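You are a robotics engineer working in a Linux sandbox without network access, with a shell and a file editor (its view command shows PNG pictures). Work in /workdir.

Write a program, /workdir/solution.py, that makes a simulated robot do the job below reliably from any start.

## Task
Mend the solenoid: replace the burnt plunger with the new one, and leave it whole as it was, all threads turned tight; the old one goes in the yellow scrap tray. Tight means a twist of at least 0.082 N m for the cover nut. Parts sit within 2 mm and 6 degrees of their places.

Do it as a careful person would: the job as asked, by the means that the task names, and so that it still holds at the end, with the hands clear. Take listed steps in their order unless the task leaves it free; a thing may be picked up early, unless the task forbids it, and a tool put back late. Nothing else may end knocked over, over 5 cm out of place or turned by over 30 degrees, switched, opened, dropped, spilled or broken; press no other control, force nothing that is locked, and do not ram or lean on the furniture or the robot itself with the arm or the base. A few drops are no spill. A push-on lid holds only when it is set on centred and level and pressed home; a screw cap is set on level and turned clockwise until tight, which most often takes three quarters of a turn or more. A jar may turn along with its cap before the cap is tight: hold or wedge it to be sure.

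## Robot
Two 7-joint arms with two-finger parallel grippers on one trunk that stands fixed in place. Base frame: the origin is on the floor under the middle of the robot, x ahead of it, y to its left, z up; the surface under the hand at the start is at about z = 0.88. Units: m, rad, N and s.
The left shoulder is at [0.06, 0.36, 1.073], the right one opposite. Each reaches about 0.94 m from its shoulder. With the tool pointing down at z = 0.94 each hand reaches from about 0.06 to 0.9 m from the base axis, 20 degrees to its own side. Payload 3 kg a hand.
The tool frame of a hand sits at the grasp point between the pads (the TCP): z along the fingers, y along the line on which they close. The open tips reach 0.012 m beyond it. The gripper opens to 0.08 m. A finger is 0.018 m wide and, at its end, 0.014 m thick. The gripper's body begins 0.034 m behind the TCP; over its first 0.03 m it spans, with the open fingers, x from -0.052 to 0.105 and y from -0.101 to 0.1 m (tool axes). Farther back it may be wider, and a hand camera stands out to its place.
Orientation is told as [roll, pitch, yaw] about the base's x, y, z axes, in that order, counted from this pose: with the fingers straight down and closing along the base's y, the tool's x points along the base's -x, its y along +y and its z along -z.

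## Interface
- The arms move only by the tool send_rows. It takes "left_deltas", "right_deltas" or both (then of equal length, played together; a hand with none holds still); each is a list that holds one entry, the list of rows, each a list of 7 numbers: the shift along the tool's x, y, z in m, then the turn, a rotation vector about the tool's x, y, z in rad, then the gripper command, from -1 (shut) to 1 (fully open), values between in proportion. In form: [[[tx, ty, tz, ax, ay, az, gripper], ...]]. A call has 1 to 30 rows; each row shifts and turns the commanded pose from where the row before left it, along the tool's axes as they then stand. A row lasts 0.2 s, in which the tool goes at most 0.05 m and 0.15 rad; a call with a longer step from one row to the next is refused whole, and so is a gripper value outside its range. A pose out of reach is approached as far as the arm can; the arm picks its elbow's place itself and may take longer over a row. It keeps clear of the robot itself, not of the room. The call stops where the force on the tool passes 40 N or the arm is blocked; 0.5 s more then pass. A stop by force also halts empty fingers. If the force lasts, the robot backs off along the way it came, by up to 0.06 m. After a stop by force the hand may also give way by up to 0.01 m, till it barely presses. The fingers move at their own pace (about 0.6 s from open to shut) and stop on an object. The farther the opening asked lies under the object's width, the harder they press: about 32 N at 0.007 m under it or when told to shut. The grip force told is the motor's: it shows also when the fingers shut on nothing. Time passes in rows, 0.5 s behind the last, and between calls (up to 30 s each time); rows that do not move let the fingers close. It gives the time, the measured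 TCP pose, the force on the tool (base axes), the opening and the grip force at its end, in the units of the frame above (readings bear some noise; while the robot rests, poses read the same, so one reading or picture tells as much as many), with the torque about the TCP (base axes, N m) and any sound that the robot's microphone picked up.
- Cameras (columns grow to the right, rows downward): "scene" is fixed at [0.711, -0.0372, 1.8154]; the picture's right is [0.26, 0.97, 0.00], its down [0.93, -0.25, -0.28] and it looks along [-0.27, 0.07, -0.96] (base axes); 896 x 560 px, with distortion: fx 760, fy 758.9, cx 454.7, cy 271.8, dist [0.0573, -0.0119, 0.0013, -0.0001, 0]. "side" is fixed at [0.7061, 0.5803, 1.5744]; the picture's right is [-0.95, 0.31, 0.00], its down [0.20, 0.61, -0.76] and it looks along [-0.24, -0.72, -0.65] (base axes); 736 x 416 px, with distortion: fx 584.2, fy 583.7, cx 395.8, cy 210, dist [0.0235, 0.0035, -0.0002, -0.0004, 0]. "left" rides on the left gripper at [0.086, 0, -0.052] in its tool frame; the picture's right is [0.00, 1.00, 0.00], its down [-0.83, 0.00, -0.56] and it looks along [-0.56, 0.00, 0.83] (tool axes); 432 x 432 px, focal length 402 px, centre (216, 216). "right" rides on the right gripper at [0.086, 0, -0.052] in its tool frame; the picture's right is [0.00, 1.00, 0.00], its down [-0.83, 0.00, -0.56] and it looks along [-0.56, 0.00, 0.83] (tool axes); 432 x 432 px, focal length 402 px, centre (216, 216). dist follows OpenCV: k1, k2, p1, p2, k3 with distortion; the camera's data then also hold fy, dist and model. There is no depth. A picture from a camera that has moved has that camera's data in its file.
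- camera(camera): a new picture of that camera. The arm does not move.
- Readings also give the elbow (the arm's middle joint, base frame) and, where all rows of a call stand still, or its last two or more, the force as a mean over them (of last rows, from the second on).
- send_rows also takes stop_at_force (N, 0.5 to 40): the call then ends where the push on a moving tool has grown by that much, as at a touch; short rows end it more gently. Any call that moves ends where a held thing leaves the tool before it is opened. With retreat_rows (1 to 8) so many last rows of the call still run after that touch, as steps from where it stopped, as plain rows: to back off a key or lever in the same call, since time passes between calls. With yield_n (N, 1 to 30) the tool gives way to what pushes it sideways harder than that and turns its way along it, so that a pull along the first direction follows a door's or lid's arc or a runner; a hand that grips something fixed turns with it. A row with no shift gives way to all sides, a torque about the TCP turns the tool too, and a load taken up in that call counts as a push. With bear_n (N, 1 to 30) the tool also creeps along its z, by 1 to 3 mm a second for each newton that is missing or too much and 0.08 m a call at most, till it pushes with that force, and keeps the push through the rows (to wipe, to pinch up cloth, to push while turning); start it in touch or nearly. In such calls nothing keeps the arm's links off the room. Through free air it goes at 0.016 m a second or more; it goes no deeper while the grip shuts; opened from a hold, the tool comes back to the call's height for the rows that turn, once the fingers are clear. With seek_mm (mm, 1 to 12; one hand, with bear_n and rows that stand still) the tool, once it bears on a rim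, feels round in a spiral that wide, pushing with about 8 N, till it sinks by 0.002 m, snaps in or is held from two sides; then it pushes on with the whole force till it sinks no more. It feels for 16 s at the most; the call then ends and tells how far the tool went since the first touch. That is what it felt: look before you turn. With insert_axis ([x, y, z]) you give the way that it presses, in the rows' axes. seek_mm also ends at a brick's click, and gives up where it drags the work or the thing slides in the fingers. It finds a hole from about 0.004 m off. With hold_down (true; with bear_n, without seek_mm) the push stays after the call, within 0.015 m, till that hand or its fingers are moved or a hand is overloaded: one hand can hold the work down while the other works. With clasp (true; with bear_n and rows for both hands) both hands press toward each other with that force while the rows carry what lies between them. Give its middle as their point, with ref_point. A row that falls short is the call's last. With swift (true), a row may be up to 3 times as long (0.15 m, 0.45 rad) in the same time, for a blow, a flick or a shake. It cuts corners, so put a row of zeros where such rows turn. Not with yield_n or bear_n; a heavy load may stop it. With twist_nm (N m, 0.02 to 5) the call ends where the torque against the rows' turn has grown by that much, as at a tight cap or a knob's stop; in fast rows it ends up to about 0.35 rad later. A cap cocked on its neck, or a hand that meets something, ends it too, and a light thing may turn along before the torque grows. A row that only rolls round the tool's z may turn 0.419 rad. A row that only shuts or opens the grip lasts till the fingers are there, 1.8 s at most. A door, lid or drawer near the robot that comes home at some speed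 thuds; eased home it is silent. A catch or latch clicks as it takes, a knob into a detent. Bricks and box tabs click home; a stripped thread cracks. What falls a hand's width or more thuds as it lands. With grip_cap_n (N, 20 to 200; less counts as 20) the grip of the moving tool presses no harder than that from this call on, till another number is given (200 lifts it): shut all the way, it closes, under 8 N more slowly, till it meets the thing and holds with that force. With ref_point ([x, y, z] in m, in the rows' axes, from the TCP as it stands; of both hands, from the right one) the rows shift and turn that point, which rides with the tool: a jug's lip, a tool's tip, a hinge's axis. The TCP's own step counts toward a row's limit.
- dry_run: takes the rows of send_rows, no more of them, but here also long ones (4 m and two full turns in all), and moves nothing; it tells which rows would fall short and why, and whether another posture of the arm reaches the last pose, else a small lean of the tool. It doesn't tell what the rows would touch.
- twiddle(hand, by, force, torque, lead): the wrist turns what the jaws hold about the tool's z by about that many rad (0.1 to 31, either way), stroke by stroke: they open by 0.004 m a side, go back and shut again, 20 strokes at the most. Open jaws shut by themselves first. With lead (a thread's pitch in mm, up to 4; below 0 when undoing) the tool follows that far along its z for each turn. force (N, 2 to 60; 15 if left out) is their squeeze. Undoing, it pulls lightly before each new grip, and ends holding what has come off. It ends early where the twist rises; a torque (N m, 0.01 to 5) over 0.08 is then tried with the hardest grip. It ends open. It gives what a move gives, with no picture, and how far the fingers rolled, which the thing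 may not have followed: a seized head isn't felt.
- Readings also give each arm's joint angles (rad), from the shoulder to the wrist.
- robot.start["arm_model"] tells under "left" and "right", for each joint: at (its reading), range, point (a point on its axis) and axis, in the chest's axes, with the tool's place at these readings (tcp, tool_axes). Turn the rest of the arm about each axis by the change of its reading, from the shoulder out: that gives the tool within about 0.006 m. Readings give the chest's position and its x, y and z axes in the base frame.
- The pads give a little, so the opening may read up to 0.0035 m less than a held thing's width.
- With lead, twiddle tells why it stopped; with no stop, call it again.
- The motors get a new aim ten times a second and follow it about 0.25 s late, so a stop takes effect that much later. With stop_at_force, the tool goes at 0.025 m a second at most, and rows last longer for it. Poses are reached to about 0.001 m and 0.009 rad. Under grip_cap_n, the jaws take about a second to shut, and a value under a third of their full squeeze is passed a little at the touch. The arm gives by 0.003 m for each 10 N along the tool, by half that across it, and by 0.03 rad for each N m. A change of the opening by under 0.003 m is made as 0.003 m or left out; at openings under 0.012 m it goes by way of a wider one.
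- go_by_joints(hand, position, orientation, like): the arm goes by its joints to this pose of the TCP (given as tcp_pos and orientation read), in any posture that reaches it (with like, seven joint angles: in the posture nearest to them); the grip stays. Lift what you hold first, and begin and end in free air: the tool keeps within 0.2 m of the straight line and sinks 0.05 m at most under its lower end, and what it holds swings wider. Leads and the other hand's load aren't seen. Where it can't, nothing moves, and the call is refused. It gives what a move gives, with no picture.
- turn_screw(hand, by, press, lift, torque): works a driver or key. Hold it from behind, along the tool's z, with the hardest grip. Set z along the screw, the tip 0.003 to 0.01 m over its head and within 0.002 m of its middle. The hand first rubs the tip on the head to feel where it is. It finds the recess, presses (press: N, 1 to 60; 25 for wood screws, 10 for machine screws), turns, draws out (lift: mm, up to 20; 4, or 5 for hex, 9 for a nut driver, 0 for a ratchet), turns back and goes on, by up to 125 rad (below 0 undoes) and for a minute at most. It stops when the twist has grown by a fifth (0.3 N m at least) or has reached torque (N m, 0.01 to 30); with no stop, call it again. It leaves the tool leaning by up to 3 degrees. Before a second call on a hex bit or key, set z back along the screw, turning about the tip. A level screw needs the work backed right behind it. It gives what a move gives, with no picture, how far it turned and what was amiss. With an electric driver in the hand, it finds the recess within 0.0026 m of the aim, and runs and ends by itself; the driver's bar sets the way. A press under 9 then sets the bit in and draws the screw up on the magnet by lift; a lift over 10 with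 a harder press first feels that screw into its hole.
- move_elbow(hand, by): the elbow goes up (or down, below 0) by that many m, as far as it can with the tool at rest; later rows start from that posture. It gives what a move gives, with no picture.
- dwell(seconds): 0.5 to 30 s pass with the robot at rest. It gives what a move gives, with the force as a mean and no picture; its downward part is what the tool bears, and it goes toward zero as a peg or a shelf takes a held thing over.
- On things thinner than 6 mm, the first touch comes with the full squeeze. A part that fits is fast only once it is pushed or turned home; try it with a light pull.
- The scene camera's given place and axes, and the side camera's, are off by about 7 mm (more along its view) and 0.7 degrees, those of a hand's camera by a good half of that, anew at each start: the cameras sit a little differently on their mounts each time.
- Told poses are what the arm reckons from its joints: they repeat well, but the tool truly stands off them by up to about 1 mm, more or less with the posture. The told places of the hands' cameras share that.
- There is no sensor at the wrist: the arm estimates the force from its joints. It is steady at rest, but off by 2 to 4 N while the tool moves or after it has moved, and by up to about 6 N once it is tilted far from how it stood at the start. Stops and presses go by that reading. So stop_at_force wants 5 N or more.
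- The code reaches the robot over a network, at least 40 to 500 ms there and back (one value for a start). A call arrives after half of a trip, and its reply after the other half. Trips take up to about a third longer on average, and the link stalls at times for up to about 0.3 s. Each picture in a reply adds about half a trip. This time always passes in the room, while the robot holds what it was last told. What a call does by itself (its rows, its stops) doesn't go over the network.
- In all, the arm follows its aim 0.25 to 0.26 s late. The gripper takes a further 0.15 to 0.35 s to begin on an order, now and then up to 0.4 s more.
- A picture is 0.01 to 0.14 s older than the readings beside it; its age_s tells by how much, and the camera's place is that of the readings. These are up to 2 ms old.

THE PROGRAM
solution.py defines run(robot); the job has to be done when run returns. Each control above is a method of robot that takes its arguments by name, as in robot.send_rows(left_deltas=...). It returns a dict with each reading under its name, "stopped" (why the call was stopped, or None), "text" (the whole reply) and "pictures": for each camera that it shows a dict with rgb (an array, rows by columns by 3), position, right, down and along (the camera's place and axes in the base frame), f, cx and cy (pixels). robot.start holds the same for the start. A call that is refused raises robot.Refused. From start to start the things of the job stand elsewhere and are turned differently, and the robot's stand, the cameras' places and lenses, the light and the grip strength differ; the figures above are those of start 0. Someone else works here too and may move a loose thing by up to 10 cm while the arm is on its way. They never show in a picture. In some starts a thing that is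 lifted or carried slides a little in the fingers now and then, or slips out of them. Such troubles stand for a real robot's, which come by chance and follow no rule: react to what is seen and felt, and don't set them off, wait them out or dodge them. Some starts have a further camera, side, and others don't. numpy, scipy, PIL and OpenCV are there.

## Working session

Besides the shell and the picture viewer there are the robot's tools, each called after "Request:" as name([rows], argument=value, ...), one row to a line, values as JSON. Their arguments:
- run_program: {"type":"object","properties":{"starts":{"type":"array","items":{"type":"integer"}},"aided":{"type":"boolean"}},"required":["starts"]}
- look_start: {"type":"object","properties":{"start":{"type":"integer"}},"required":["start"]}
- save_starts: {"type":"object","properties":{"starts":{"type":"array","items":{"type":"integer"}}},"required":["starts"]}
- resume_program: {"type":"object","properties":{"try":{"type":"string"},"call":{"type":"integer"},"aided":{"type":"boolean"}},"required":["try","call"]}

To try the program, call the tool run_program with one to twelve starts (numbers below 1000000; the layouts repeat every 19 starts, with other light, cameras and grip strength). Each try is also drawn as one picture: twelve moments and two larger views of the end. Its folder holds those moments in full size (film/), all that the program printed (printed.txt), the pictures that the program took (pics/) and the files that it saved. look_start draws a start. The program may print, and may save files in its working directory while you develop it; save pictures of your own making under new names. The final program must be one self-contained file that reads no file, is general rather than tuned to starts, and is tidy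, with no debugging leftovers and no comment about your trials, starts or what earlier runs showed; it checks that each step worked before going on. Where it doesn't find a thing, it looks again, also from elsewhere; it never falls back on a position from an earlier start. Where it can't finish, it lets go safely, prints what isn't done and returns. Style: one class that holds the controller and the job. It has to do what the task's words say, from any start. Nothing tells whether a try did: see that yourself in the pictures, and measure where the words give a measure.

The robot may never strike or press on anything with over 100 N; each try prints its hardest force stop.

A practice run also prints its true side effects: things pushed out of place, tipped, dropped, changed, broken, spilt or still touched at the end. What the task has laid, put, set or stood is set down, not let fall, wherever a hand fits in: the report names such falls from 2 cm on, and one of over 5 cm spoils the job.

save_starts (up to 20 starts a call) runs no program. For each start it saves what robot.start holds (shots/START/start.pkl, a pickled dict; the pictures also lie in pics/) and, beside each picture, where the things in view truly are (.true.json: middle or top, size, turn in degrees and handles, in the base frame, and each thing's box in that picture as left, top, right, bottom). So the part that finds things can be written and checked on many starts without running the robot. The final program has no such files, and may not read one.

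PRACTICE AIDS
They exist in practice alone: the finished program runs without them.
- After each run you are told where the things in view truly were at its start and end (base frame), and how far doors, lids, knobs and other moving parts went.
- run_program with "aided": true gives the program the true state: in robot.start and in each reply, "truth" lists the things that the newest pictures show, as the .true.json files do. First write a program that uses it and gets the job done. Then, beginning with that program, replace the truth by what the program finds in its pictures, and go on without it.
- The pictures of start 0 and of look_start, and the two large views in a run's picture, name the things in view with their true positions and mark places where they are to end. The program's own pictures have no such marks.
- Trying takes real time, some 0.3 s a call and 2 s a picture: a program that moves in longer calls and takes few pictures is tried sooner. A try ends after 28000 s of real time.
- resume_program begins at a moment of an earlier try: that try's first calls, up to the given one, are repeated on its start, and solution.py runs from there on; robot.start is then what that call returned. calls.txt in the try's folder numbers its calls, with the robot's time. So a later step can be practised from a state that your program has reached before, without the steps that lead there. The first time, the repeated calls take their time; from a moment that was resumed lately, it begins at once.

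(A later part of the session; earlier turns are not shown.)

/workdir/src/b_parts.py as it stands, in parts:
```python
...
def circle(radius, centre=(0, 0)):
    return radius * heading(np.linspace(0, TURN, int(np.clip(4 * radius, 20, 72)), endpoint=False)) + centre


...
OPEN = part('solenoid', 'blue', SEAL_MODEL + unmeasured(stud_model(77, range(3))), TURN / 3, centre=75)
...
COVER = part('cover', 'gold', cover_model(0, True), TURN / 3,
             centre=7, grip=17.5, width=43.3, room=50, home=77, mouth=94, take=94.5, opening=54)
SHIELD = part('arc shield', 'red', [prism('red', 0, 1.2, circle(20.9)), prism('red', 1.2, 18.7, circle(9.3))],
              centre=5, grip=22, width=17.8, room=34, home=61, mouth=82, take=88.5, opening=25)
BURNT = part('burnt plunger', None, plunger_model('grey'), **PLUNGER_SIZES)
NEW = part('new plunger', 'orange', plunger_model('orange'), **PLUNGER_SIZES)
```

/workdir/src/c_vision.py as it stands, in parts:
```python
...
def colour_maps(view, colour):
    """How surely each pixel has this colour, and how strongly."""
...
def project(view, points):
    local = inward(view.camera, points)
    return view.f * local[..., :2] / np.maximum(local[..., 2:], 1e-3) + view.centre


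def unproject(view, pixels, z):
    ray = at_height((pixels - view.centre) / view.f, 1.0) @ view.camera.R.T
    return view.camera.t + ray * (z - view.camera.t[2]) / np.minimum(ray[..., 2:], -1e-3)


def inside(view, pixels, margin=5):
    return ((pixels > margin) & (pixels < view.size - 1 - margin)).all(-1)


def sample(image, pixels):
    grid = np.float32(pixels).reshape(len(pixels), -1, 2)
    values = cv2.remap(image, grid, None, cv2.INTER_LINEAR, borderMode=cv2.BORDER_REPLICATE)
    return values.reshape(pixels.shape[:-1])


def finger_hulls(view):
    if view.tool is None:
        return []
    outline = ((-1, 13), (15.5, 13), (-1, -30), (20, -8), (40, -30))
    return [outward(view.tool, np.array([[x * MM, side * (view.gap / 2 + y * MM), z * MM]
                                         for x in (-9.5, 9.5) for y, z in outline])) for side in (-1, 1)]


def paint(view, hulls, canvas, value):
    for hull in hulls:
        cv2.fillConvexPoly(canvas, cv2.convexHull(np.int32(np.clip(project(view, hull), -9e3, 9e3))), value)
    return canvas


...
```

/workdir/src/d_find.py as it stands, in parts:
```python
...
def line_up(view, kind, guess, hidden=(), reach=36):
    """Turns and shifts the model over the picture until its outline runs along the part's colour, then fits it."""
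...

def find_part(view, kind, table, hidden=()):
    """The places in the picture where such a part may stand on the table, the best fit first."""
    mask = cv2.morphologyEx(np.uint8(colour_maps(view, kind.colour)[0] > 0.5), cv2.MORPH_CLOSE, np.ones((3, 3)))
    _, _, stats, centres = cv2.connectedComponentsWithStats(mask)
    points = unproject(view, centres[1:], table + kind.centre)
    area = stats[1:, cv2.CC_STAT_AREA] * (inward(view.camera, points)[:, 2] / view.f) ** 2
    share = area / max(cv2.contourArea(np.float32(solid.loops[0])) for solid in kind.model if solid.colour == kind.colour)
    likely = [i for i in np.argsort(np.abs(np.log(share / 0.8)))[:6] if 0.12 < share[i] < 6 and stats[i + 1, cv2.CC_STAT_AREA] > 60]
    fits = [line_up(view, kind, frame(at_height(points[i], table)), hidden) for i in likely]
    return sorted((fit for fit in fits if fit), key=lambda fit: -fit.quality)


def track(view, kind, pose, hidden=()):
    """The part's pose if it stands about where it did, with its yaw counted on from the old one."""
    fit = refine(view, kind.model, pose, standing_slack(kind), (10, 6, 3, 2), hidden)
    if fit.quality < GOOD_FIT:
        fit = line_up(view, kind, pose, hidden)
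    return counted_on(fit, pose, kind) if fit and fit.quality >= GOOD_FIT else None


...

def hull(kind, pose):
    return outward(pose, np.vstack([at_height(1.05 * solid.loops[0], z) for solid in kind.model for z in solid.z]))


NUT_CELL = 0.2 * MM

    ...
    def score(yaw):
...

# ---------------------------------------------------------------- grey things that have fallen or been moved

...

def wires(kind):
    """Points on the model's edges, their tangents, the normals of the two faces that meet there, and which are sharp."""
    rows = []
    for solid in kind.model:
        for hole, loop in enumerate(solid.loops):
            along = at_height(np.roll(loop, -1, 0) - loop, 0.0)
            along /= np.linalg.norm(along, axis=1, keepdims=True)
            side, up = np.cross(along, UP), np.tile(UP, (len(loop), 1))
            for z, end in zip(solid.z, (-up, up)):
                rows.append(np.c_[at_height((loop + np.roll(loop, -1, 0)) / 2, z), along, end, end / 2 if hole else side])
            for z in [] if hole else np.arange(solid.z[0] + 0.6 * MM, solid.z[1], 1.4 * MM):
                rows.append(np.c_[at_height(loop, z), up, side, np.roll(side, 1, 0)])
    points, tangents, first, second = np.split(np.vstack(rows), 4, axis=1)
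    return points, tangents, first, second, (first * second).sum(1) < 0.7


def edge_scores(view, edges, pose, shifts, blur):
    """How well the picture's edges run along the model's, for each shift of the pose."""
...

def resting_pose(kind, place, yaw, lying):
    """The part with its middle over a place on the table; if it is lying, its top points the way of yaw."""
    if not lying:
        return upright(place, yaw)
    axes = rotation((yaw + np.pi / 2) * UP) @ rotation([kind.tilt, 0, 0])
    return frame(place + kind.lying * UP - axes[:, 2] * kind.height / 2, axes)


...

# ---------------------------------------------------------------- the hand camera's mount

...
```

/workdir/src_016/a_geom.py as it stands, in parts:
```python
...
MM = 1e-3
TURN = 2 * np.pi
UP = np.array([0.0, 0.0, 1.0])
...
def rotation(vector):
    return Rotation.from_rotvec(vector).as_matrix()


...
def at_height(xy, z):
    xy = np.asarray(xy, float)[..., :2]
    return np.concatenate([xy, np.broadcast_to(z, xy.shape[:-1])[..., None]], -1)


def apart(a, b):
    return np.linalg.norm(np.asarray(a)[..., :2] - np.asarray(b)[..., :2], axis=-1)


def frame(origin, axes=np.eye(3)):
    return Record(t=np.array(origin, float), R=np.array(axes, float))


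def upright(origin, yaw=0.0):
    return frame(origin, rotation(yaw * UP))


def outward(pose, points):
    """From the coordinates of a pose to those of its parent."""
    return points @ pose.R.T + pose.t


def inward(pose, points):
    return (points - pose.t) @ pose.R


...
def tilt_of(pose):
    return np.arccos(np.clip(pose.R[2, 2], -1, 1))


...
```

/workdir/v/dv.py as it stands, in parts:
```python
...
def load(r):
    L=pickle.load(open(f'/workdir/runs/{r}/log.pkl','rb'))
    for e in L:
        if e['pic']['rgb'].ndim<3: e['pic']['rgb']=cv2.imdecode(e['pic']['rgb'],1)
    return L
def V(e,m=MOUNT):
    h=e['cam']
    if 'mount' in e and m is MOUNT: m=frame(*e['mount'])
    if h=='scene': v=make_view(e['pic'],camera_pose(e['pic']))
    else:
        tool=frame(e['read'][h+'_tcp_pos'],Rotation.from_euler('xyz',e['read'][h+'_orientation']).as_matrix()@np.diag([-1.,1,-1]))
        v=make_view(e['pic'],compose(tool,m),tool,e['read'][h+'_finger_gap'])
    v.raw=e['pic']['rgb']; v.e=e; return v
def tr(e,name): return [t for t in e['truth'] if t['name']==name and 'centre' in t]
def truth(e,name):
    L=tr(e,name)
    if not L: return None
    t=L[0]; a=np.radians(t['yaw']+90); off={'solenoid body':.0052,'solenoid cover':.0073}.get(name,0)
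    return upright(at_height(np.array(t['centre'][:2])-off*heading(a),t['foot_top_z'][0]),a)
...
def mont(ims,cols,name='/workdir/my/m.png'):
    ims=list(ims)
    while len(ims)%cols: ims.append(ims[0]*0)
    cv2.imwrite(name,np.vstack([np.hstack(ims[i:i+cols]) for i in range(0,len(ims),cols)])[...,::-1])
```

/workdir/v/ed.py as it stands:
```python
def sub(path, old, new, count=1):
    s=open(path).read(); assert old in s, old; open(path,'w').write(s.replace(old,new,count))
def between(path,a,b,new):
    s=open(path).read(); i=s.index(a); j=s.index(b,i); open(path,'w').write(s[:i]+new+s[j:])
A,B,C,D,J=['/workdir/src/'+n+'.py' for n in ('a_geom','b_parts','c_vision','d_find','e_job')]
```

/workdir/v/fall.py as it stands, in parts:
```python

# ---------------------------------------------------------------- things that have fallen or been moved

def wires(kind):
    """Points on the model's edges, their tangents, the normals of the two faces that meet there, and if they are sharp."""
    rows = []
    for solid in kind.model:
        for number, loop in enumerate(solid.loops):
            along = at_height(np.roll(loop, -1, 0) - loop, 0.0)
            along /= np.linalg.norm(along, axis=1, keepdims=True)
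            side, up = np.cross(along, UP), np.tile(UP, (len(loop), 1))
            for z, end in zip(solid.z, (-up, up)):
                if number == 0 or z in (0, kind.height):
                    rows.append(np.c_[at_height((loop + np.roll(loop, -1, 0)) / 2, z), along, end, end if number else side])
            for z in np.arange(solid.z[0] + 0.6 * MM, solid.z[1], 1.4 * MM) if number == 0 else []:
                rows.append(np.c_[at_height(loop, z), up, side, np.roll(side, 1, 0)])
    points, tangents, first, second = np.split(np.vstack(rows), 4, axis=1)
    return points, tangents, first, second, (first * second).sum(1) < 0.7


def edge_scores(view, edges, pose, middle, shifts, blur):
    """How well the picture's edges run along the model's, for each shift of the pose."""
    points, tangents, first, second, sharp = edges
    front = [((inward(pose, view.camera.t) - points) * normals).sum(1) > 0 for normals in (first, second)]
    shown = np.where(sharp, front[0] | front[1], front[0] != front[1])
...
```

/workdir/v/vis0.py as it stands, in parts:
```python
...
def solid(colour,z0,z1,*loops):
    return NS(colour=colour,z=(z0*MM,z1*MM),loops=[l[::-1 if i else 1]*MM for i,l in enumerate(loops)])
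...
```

View /workdir/my/m.png

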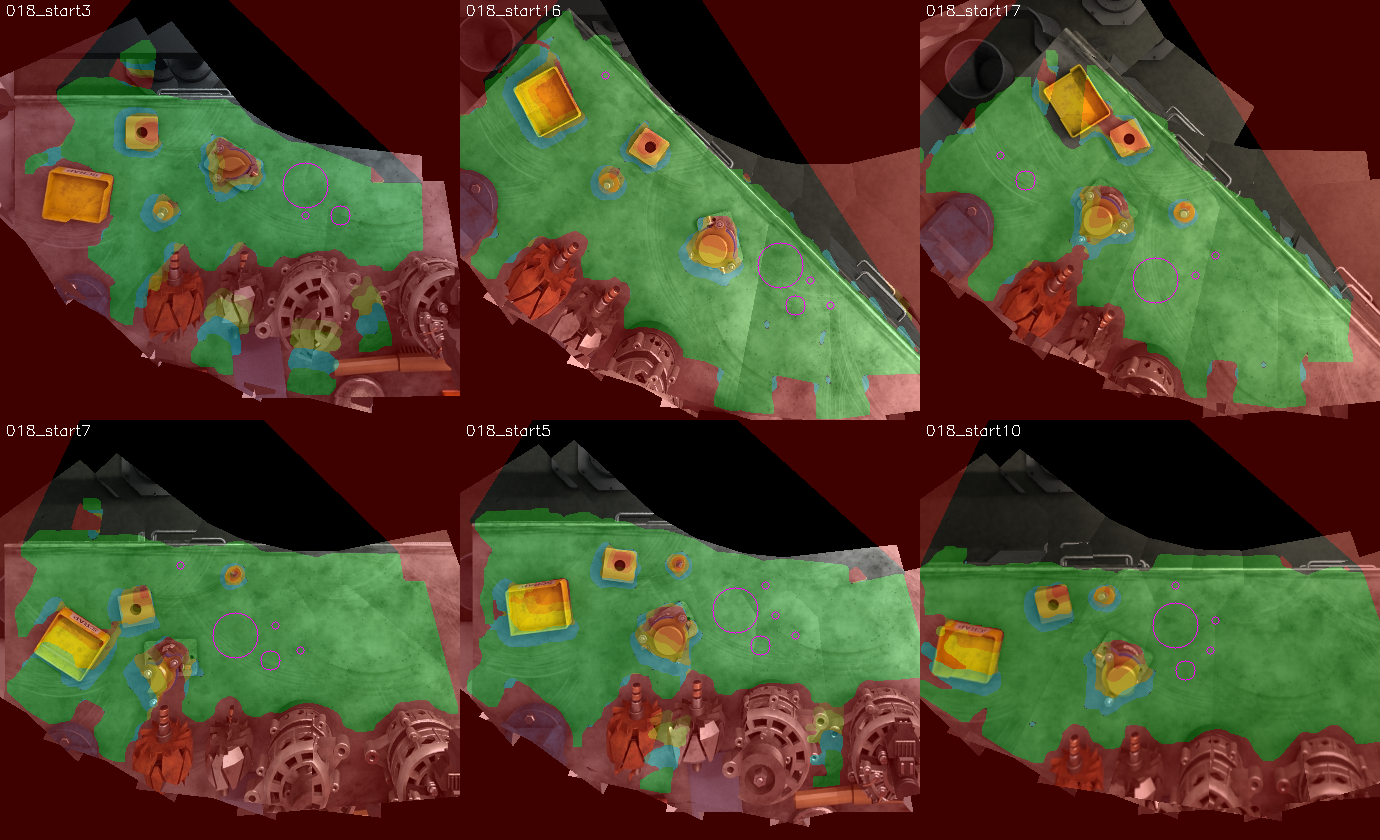

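```bash
cd /workdir; cp -r src src_018; cat > v/p1.py <<'E'
exec(open('/workdir/v/ed.py').read())
between(D,'def find_part(','def track(','''def colour_places(view, kind, table):
    """Where on the table there are patches of the part's colour and of about its size, the likeliest first."""
    mask = cv2.morphologyEx(np.uint8(colour_maps(view, kind.colour)[0] > 0.5), cv2.MORPH_CLOSE, np.ones((3, 3)))
    _, _, stats, centres = cv2.connectedComponentsWithStats(mask)
    points = unproject(view, centres[1:], table + kind.centre)
    area = stats[1:, cv2.CC_STAT_AREA] * (inward(view.camera, points)[:, 2] / view.f) ** 2
    share = area / max(cv2.contourArea(np.float32(solid.loops[0])) for solid in kind.model if solid.colour == kind.colour)
    return [at_height(points[i], table) for i in np.argsort(np.abs(np.log(share / 0.8)))[:6]
            if 0.1 < share[i] < 6 and stats[i + 1, cv2.CC_STAT_AREA] > 60]


def find_part(view, kind, table, hidden=()):
    """The poses in which such a part may stand on the table, the best fit first."""
    fits = [line_up(view, kind, frame(place), hidden) for place in colour_places(view, kind, table)]
    return sorted((fit for fit in fits if fit), key=lambda fit: -fit.quality)


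''')
between(D,'def hull(','NUT_CELL =','''def solid_hulls(kind, pose):
    return [outward(pose, np.vstack([at_height(solid.loops[0], z) for z in solid.z])) for solid in kind.model]


def hull(kind, pose):
    return np.vstack(solid_hulls(kind, pose))


def middle_of(kind, pose):
    return outward(pose, kind.height / 2 * UP)


''')
between(D,'# ---------------------------------------------------------------- grey things','def wires(','''# ---------------------------------------------------------------- things that have fallen or been moved

GOOD_EDGES, GOOD_OVERLAP = 0.2, 0.75
STEP_UP = 4.5 * MM      # the solenoid's base plate and the tray's floor are about this high


def changed_places(before, after, cells, bare, known):
    """The middles of the patches of bare table that differ between two like views, apart from the hulls of known things."""
    shades, shown = [], bare
    for view in (before, after):
        pixels = project(view, cells)
        shades.append(sample(cv2.GaussianBlur(np.log(view.image[..., 2] + 20), (0, 0), 1), pixels))
        unhidden = cv2.erode(paint(view, known + finger_hulls(view), np.ones_like(view.grey), 0), np.ones((11, 11)))
        shown = shown & inside(view, pixels, 8) & (sample(unhidden, pixels) > 0.5)
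    if not shown.any():
        return []
    change = shades[1] - shades[0]
    change = cv2.GaussianBlur(np.abs(change - np.median(change[shown])) * shown, (0, 0), 1.5)
    count, labels = cv2.connectedComponents(cv2.dilate(np.uint8(change > 0.13), np.ones((3, 3))))
    return [np.average(cells[labels == label], 0, change[labels == label] ** 2) for label in range(1, count)]


''')
between(D,'def resting_pose(','# ---------------------------------------------------------------- the hand camera','''def tilted(centre, height, tilt, way, yaw=0.0):
    """A pose whose axis leans the way given and passes through centre at this height."""
    axes = rotation((way + np.pi / 2) * UP) @ rotation([tilt, 0, 0]) @ rotation(yaw * UP)
    return frame(centre - height * axes[:, 2], axes)


def polish(score, kind, pose, steps):
    """Nudges and tilts the pose, in ever finer steps, for as long as score(pose, step) rises; that is its quality."""
    for step in steps:
        best, before = score(pose, step), -np.inf
        while best > before + 1e-4:
            before = best
            for nudge in np.r_[np.eye(6), -np.eye(6)] * step:
                axes = pose.R @ rotation(nudge[3:] / kind.radius)
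                trial = frame(middle_of(kind, pose) + nudge[:3] - axes[:, 2] * kind.height / 2, axes)
                pose, best = max((pose, best), (trial, score(trial, step)), key=lambda pair: pair[1])
    pose.quality = best
    return pose


def fit_by_edges(views, kind, place):
    """The pose near a place in which a nut or a plunger, standing or lying, fits the edges in all the views best."""
    edges, step = wires(kind), 1.3 * MM
    marks = np.arange(-0.028, 0.028, step)
    shifts = np.stack(np.meshgrid(marks, marks, [0.0, STEP_UP]), -1).reshape(-1, 3)

    def settle(poses):
        scores = np.mean([[edge_scores(view, edges, pose, shifts, step / 2) for pose in poses] for view in views], 0)
        turned, shifted = np.unravel_index(scores.argmax(), scores.shape)
        return polish(lambda pose, step: np.mean([edge_scores(view, edges, pose, np.zeros((1, 3)), step / 2) for view in views]),
                      kind, frame(poses[turned].t + shifts[shifted], poses[turned].R), (step, 0.6 * MM, 0.25 * MM))

    standing = [upright(place, yaw) for yaw in np.arange(0, kind.period or 0.1, 0.2)]
    lying = [tilted(place + kind.lying * UP, kind.height / 2, kind.tilt, way) for way in np.arange(0, TURN, 0.2)]
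    return max(settle(standing), settle(lying), key=lambda pose: pose.quality)


def fit_by_colour(views, kind, place, hidden):
    """The pose near a place, at any tilt, in which a part of one colour covers that colour in all the views best."""
    marks = np.arange(-0.04, 0.041, 0.003)
    grid = place + np.stack(np.meshgrid(marks, marks, marks / 2 + 0.015), -1)
    masks = [colour_maps(view, kind.colour)[0] * paint(view, [grid.reshape(-1, 3) + 0.6 * (grid.reshape(-1, 3) - place)],
                                                       np.zeros_like(view.grey), 1) for view in views]
    votes = np.prod([sample(cv2.GaussianBlur(mask, (0, 0), kind.radius / MM), project(view, grid)) for view, mask in zip(views, masks)], 0)
    centre = grid.reshape(-1, 3)[votes.argmax()]
    others = [paint(view, hidden + finger_hulls(view), 1 - mask, 0) for view, mask in zip(views, masks)]

    def overlap(pose, _step=None):
        solids, shares = solid_hulls(kind, pose), []
        for view, mask, other in zip(views, masks, others):
            covered = paint(view, solids, np.zeros(mask.shape, np.uint8), 1) > 0
            shares.append(mask[covered].sum() / (mask.sum() + other[covered].sum() + 1))
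        clearance = np.vstack(solids)[:, 2].min() - place[2]
        return np.mean(shares) - 20 * max(-clearance - MM, 0) - 3 * np.clip(clearance - MM, 0, 0.015)

    starts = [tilted(centre, kind.centre, tilt, way, yaw) for tilt in np.linspace(0, np.pi, 8)
              for way in np.arange(0, TURN, 0.7 / max(np.sin(tilt), 0.01)) for yaw in np.arange(0, kind.period or 0.1, 0.35)]
    fits = [polish(overlap, kind, start, (4 * MM, 2 * MM)) for start in sorted(starts, key=overlap)[-5:]]
    return polish(overlap, kind, max(fits, key=lambda fit: fit.quality), (MM, 0.5 * MM))


def shows_orange(views, pose):
    """Whether the plunger in this pose has the new one's disc."""
    rim = outward(pose, at_height(circle(17) * MM, 38.4 * MM))
    return np.mean([sample(colour_maps(view, 'orange')[0], project(view, rim)[None]) for view in views]) > 0.2


''')
E
python v/p1.py
cat > v/t4.py <<'E'
exec(open('/workdir/v/dv.py').read())
import time
def show(views,kind,pose):
    ims=[]
    for v in views:
        im=v.raw.copy()
        for h in solid_hulls(kind,pose): cv2.polylines(im,[cv2.convexHull(np.int32(project(v,h)))],True,(255,0,255),1)
        c=np.int32(project(v,middle_of(kind,pose))); im=np.pad(im,((110,110),(110,110),(0,0))); c=np.clip(c,0,431); ims.append(im[c[1]:c[1]+220,c[0]:c[0]+220])
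    return ims
if __name__=='__main__':
    ims=[]
    for r,idx,kind,name,place in [('018_start7',(46,47,76),COVER,'solenoid cover',(.69,.16)),('018_start16',(53,54,77),SHIELD,'arc shield',(.78,.34)),('018_start5',(59,62,64),NEW,'new plunger',(.51,.19)),('018_start5',(95,96,97),BURNT,'burnt plunger',(.6,-.13))]:
        L=load(r); vs=[V(L[i]) for i in idx]; t=time.time(); p=at_height(place,.88)
        sol=truth(L[idx[0]],'solenoid body')
        f=fit_by_edges(vs,kind,p) if kind.tilt else fit_by_colour(vs,kind,p,[hull(OPEN,sol)] if sol else [])
        T=tr(L[idx[0]],name)[0]
        print(r,round(time.time()-t,1),middle_of(kind,f)*1e3,round(np.degrees(tilt_of(f)),1),round(f.quality,3),T['centre'],T['tilt'],kind.tilt and shows_orange(vs,f)); ims+=show(vs,kind,f)
    mont(ims,6)
E
python v/t4.py
```

```text
018_start7 0.8 [699.  140.  891.5] 6.1 0.856 [0.703, 0.147, 0.893] 10 None
018_start16 0.4 [796.24 355.13 896.42] 22.3 0.952 [0.795, 0.354, 0.896] 21 None
018_start5 3.9 [497.  203.6 896.7] 73.8 0.413 [0.497, 0.204, 0.897] 75 True
018_start5 3.9 [ 591.5 -120.3  914.2] 0.0 0.457 [0.592, -0.12, 0.915] 0 False
```

View /workdir/my/m.png

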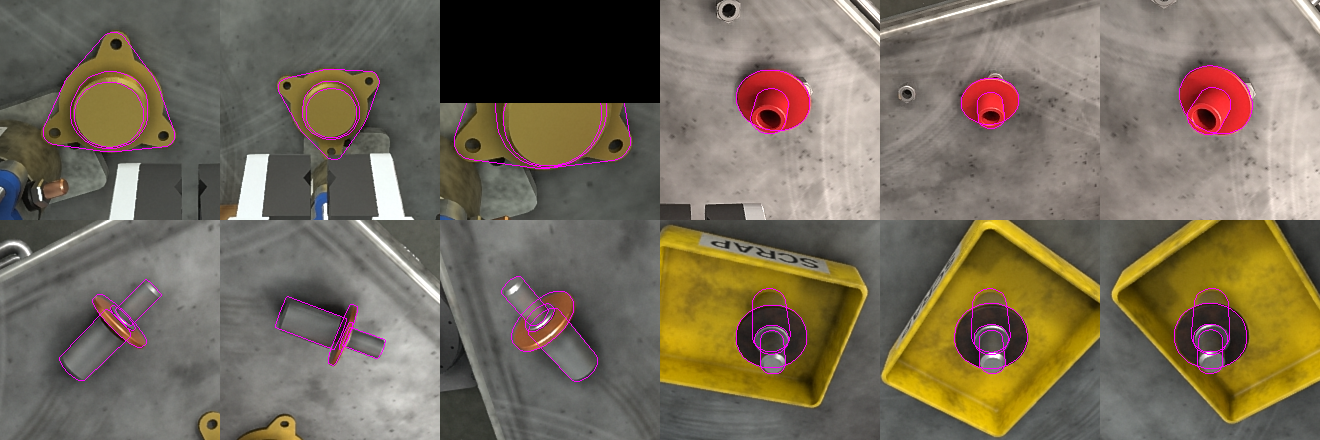

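```bash
cd /workdir; cat > v/p2.py <<'E'
exec(open('/workdir/v/ed.py').read())
between(D,'def solid_hulls(','def middle_of(','''def hull(kind, pose):
    return outward(pose, np.vstack([at_height(solid.loops[0], z) for solid in kind.model for z in solid.z]))


''')
between(D,'def fit_by_colour(','def shows_orange(','''def stamp(view, kind, pose):
    """The pixels that the part covers: the end faces of its prisms and the round cores between them."""
    canvas = np.zeros(view.grey.shape, np.uint8)
    for solid in kind.model:
        core = apart(solid.loops[0], (0, 0)).min() * circle(1.0)
        paint(view, [outward(pose, np.vstack([at_height(core, z) for z in solid.z]))], canvas, 1)
        for z in solid.z:
            cv2.fillPoly(canvas, [np.int32(16 * project(view, outward(pose, at_height(solid.loops[0], z))))], 1, cv2.LINE_8, 4)
    return canvas > 0


def fit_by_colour(views, kind, place, hidden):
    """The pose near a place, at any tilt, in which a part of one colour covers that colour in all the views best."""
    marks = np.arange(-0.04, 0.041, 0.003)
    grid = place + np.stack(np.meshgrid(marks, marks, marks / 2 + 0.015), -1)
    masks = [colour_maps(view, kind.colour)[0] for view in views]
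    votes = [sample(cv2.GaussianBlur(mask, (0, 0), kind.radius / MM), project(view, grid)) for view, mask in zip(views, masks)]
    centre = grid.reshape(-1, 3)[np.prod(votes, 0).argmax()]
    others = [paint(view, hidden + finger_hulls(view), 1 - mask, 0) for view, mask in zip(views, masks)]
    around = centre + np.vstack([at_height(1.4 * kind.radius * circle(1.0), z) for z in (-0.012, 0.012)])
    areas = [(mask * paint(view, [around], np.zeros_like(mask), 1)).sum() for view, mask in zip(views, masks)]

    def overlap(pose, _step=None):
        shares = []
        for view, mask, other, area in zip(views, masks, others, areas):
            covered = stamp(view, kind, pose)
            shares.append(mask[covered].sum() / (area + other[covered].sum() + 1))
        clearance = hull(kind, pose)[:, 2].min() - place[2]
        return np.mean(shares) - 20 * max(-clearance - MM, 0) - 3 * np.clip(clearance - MM, 0, 0.015)

    starts = [tilted(centre, kind.centre, tilt, way, yaw) for tilt in np.linspace(0, np.pi, 8)
              for way in np.arange(0, TURN, 0.7 / max(np.sin(tilt), 0.01)) for yaw in np.arange(0, kind.period or 0.1, 0.35)]
    fits = [polish(overlap, kind, start, (4 * MM, 2 * MM)) for start in sorted(starts, key=overlap)[-5:]]
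    return polish(overlap, kind, max(fits, key=lambda fit: fit.quality), (MM, 0.5 * MM))


''')
sub('/workdir/v/t4.py','for h in solid_hulls(kind,pose): cv2.polylines(im,[cv2.convexHull(np.int32(project(v,h)))],True,(255,0,255),1)','cv2.drawContours(im,cv2.findContours(np.uint8(stamp(v,kind,pose)),cv2.RETR_LIST,cv2.CHAIN_APPROX_NONE)[0],-1,(255,0,255),1)')
E
python v/p2.py; python v/t4.py; python zoom.py 2>&1 | tail -1; cat zoom.py | head -20; python - <<'E'
exec(open('/workdir/v/dv.py').read())
# side views of the solenoid from the calibration pictures, with rings drawn to size the terminals
ims=[]
L=load('018_start5')
for i in (1,2,3,5,6,8):
    v=V(L[i]); s=truth(L[i],'solenoid body'); im=cv2.resize(v.raw,None,fx=1,fy=1)
    if s is not None:
        for R,z,c in ((.034,.04,(0,255,0)),(.06,.05,(255,0,0)),(.065,.0045,(0,255,255))):
            cv2.polylines(im,[np.int32(project(v,outward(s,at_height(R*circle(10.)/10,z))))],True,c,1)
    ims.append(im)
mont(ims,3)
E
```

```text
018_start7 1.3 [695.  143.5 889. ] 177.2 0.839 [0.703, 0.147, 0.893] 10 None
018_start16 0.6 [796.24 355.13 895.42] 21.5 0.95 [0.795, 0.354, 0.896] 21 None
018_start5 5.1 [497.  203.6 896.7] 73.8 0.413 [0.497, 0.204, 0.897] 75 True
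018_start5 5.0 [ 591.5 -120.3  914.2] 0.0 0.457 [0.592, -0.12, 0.915] 0 False
IndexError: list index out of range
import sys,pickle,cv2,numpy as np
dec=lambda a: a if a.ndim==3 else cv2.imdecode(a,1)
# zoom.py cols size run:idx:x0:y0:w ...
cols=int(sys.argv[1]); S=int(sys.argv[2]); C={}; out=[]
for a in sys.argv[3:]:
    r,i,x,y,w=a.split(':'); i,x,y,w=map(int,(i,x,y,w))
    if r not in C: C[r]=pickle.load(open(f'runs/{r}/log.pkl','rb'))
    im=dec(C[r][i]['pic']['rgb'])[y:y+w,x:x+w]
    im=cv2.resize(im,(S,S),interpolation=cv2.INTER_CUBIC).copy(); cv2.putText(im,f'{r[-7:]}:{i}',(3,12),0,0.45,(255,0,255)); out.append(im)
while len(out)%cols: out.append(out[0]*0)
cv2.imwrite('my/m.png',np.vstack([np.hstack(out[i:i+cols]) for i in range(0,len(out),cols)])[...,::-1])
```

View /workdir/my/m.png

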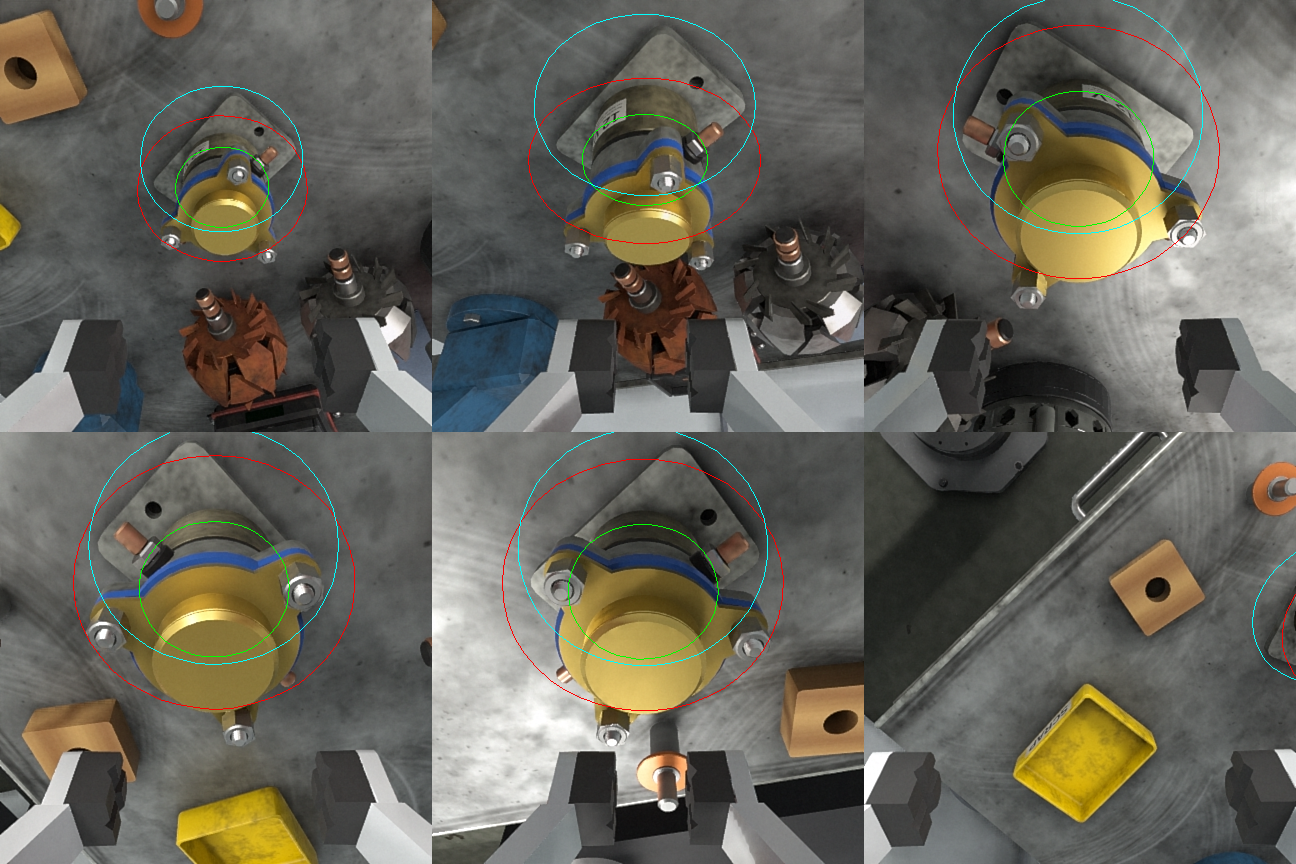

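```bash
cd /workdir; cat > v/p3.py <<'E'
exec(open('/workdir/v/ed.py').read())
between(D,'    starts = [tilted(centre, kind.centre','def shows_orange(','''    def settle(tilt):
        starts = [tilted(centre, kind.centre, tilt, way, yaw) for way in np.arange(0, TURN, 0.7 / max(np.sin(tilt), 0.01))
                  for yaw in np.arange(0, kind.period or 0.1, 0.35)]
        for start in starts:
            start.t[2] += max(place[2] - hull(kind, start)[:, 2].min(), 0.0)
        return polish(overlap, kind, max(starts, key=overlap), (4 * MM, 2 * MM, MM, 0.5 * MM))

    return max(map(settle, np.linspace(0, np.pi, 9)), key=lambda fit: fit.quality)


''')
E
python v/p3.py; python v/t4.py
```

```text
018_start7 3.0 [697.5 141.5 893. ] 9.2 0.907 [0.703, 0.147, 0.893] 10 None
018_start16 1.4 [796.17 355.31 895.64] 21.2 0.949 [0.795, 0.354, 0.896] 21 None
018_start5 2.9 [497.  203.6 896.7] 73.8 0.413 [0.497, 0.204, 0.897] 75 True
018_start5 3.0 [ 591.5 -120.3  914.2] 0.0 0.457 [0.592, -0.12, 0.915] 0 False
```

```bash
cd /workdir; python - <<'E'
exec(open('/workdir/v/dv.py').read())
seen={}
for r in ['018_start3','018_start5','018_start16','018_start17']:
    for e in load(r)[:20]:
        for t in e['truth'] or []:
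            if 'foot_top_z' in t: seen.setdefault(t['name'],set()).add((round(t['foot_top_z'][1]-.88,3),tuple(t.get('size',()))))
for k,v in seen.items(): print(k,sorted(v)[-2:])
E
```

```text
solenoid body [(0.094, (0.104, 0.082, 0.094))]
new plunger [(0.062, (0.038, 0.038, 0.062))]
cover seal [(0.077, (0.083, 0.08, 0.005))]
solenoid cover [(0.095, (0.082, 0.078, 0.018))]
cover nut [(0.091, (0.012, 0.014, 0.011))]
fitted regulator [(0.156, (0.061, 0.087, 0.028))]
regulator screw [(0.135, (0.01, 0.01, 0.012))]
shaft nut [(0.15, (0.017, 0.017, 0.009))]
ribbed pulley [(0.149, (0.06, 0.06, 0.024))]
clean alternator [(0.152, (0.204, 0.136, 0.152))]
pulley-up alternator [(0.152, (0.2, 0.135, 0.152))]
wooden plunger block [(0.022, (0.059, 0.059, 0.022))]
bright rotor [(0.102, (0.098, 0.098, 0.15))]
rusty rotor [(0.102, (0.098, 0.098, 0.15))]
yellow scrap tray [(0.028, (0.115, 0.09, 0.028))]
wire brush [(0.045, (0.238, 0.026, 0.045))]
```

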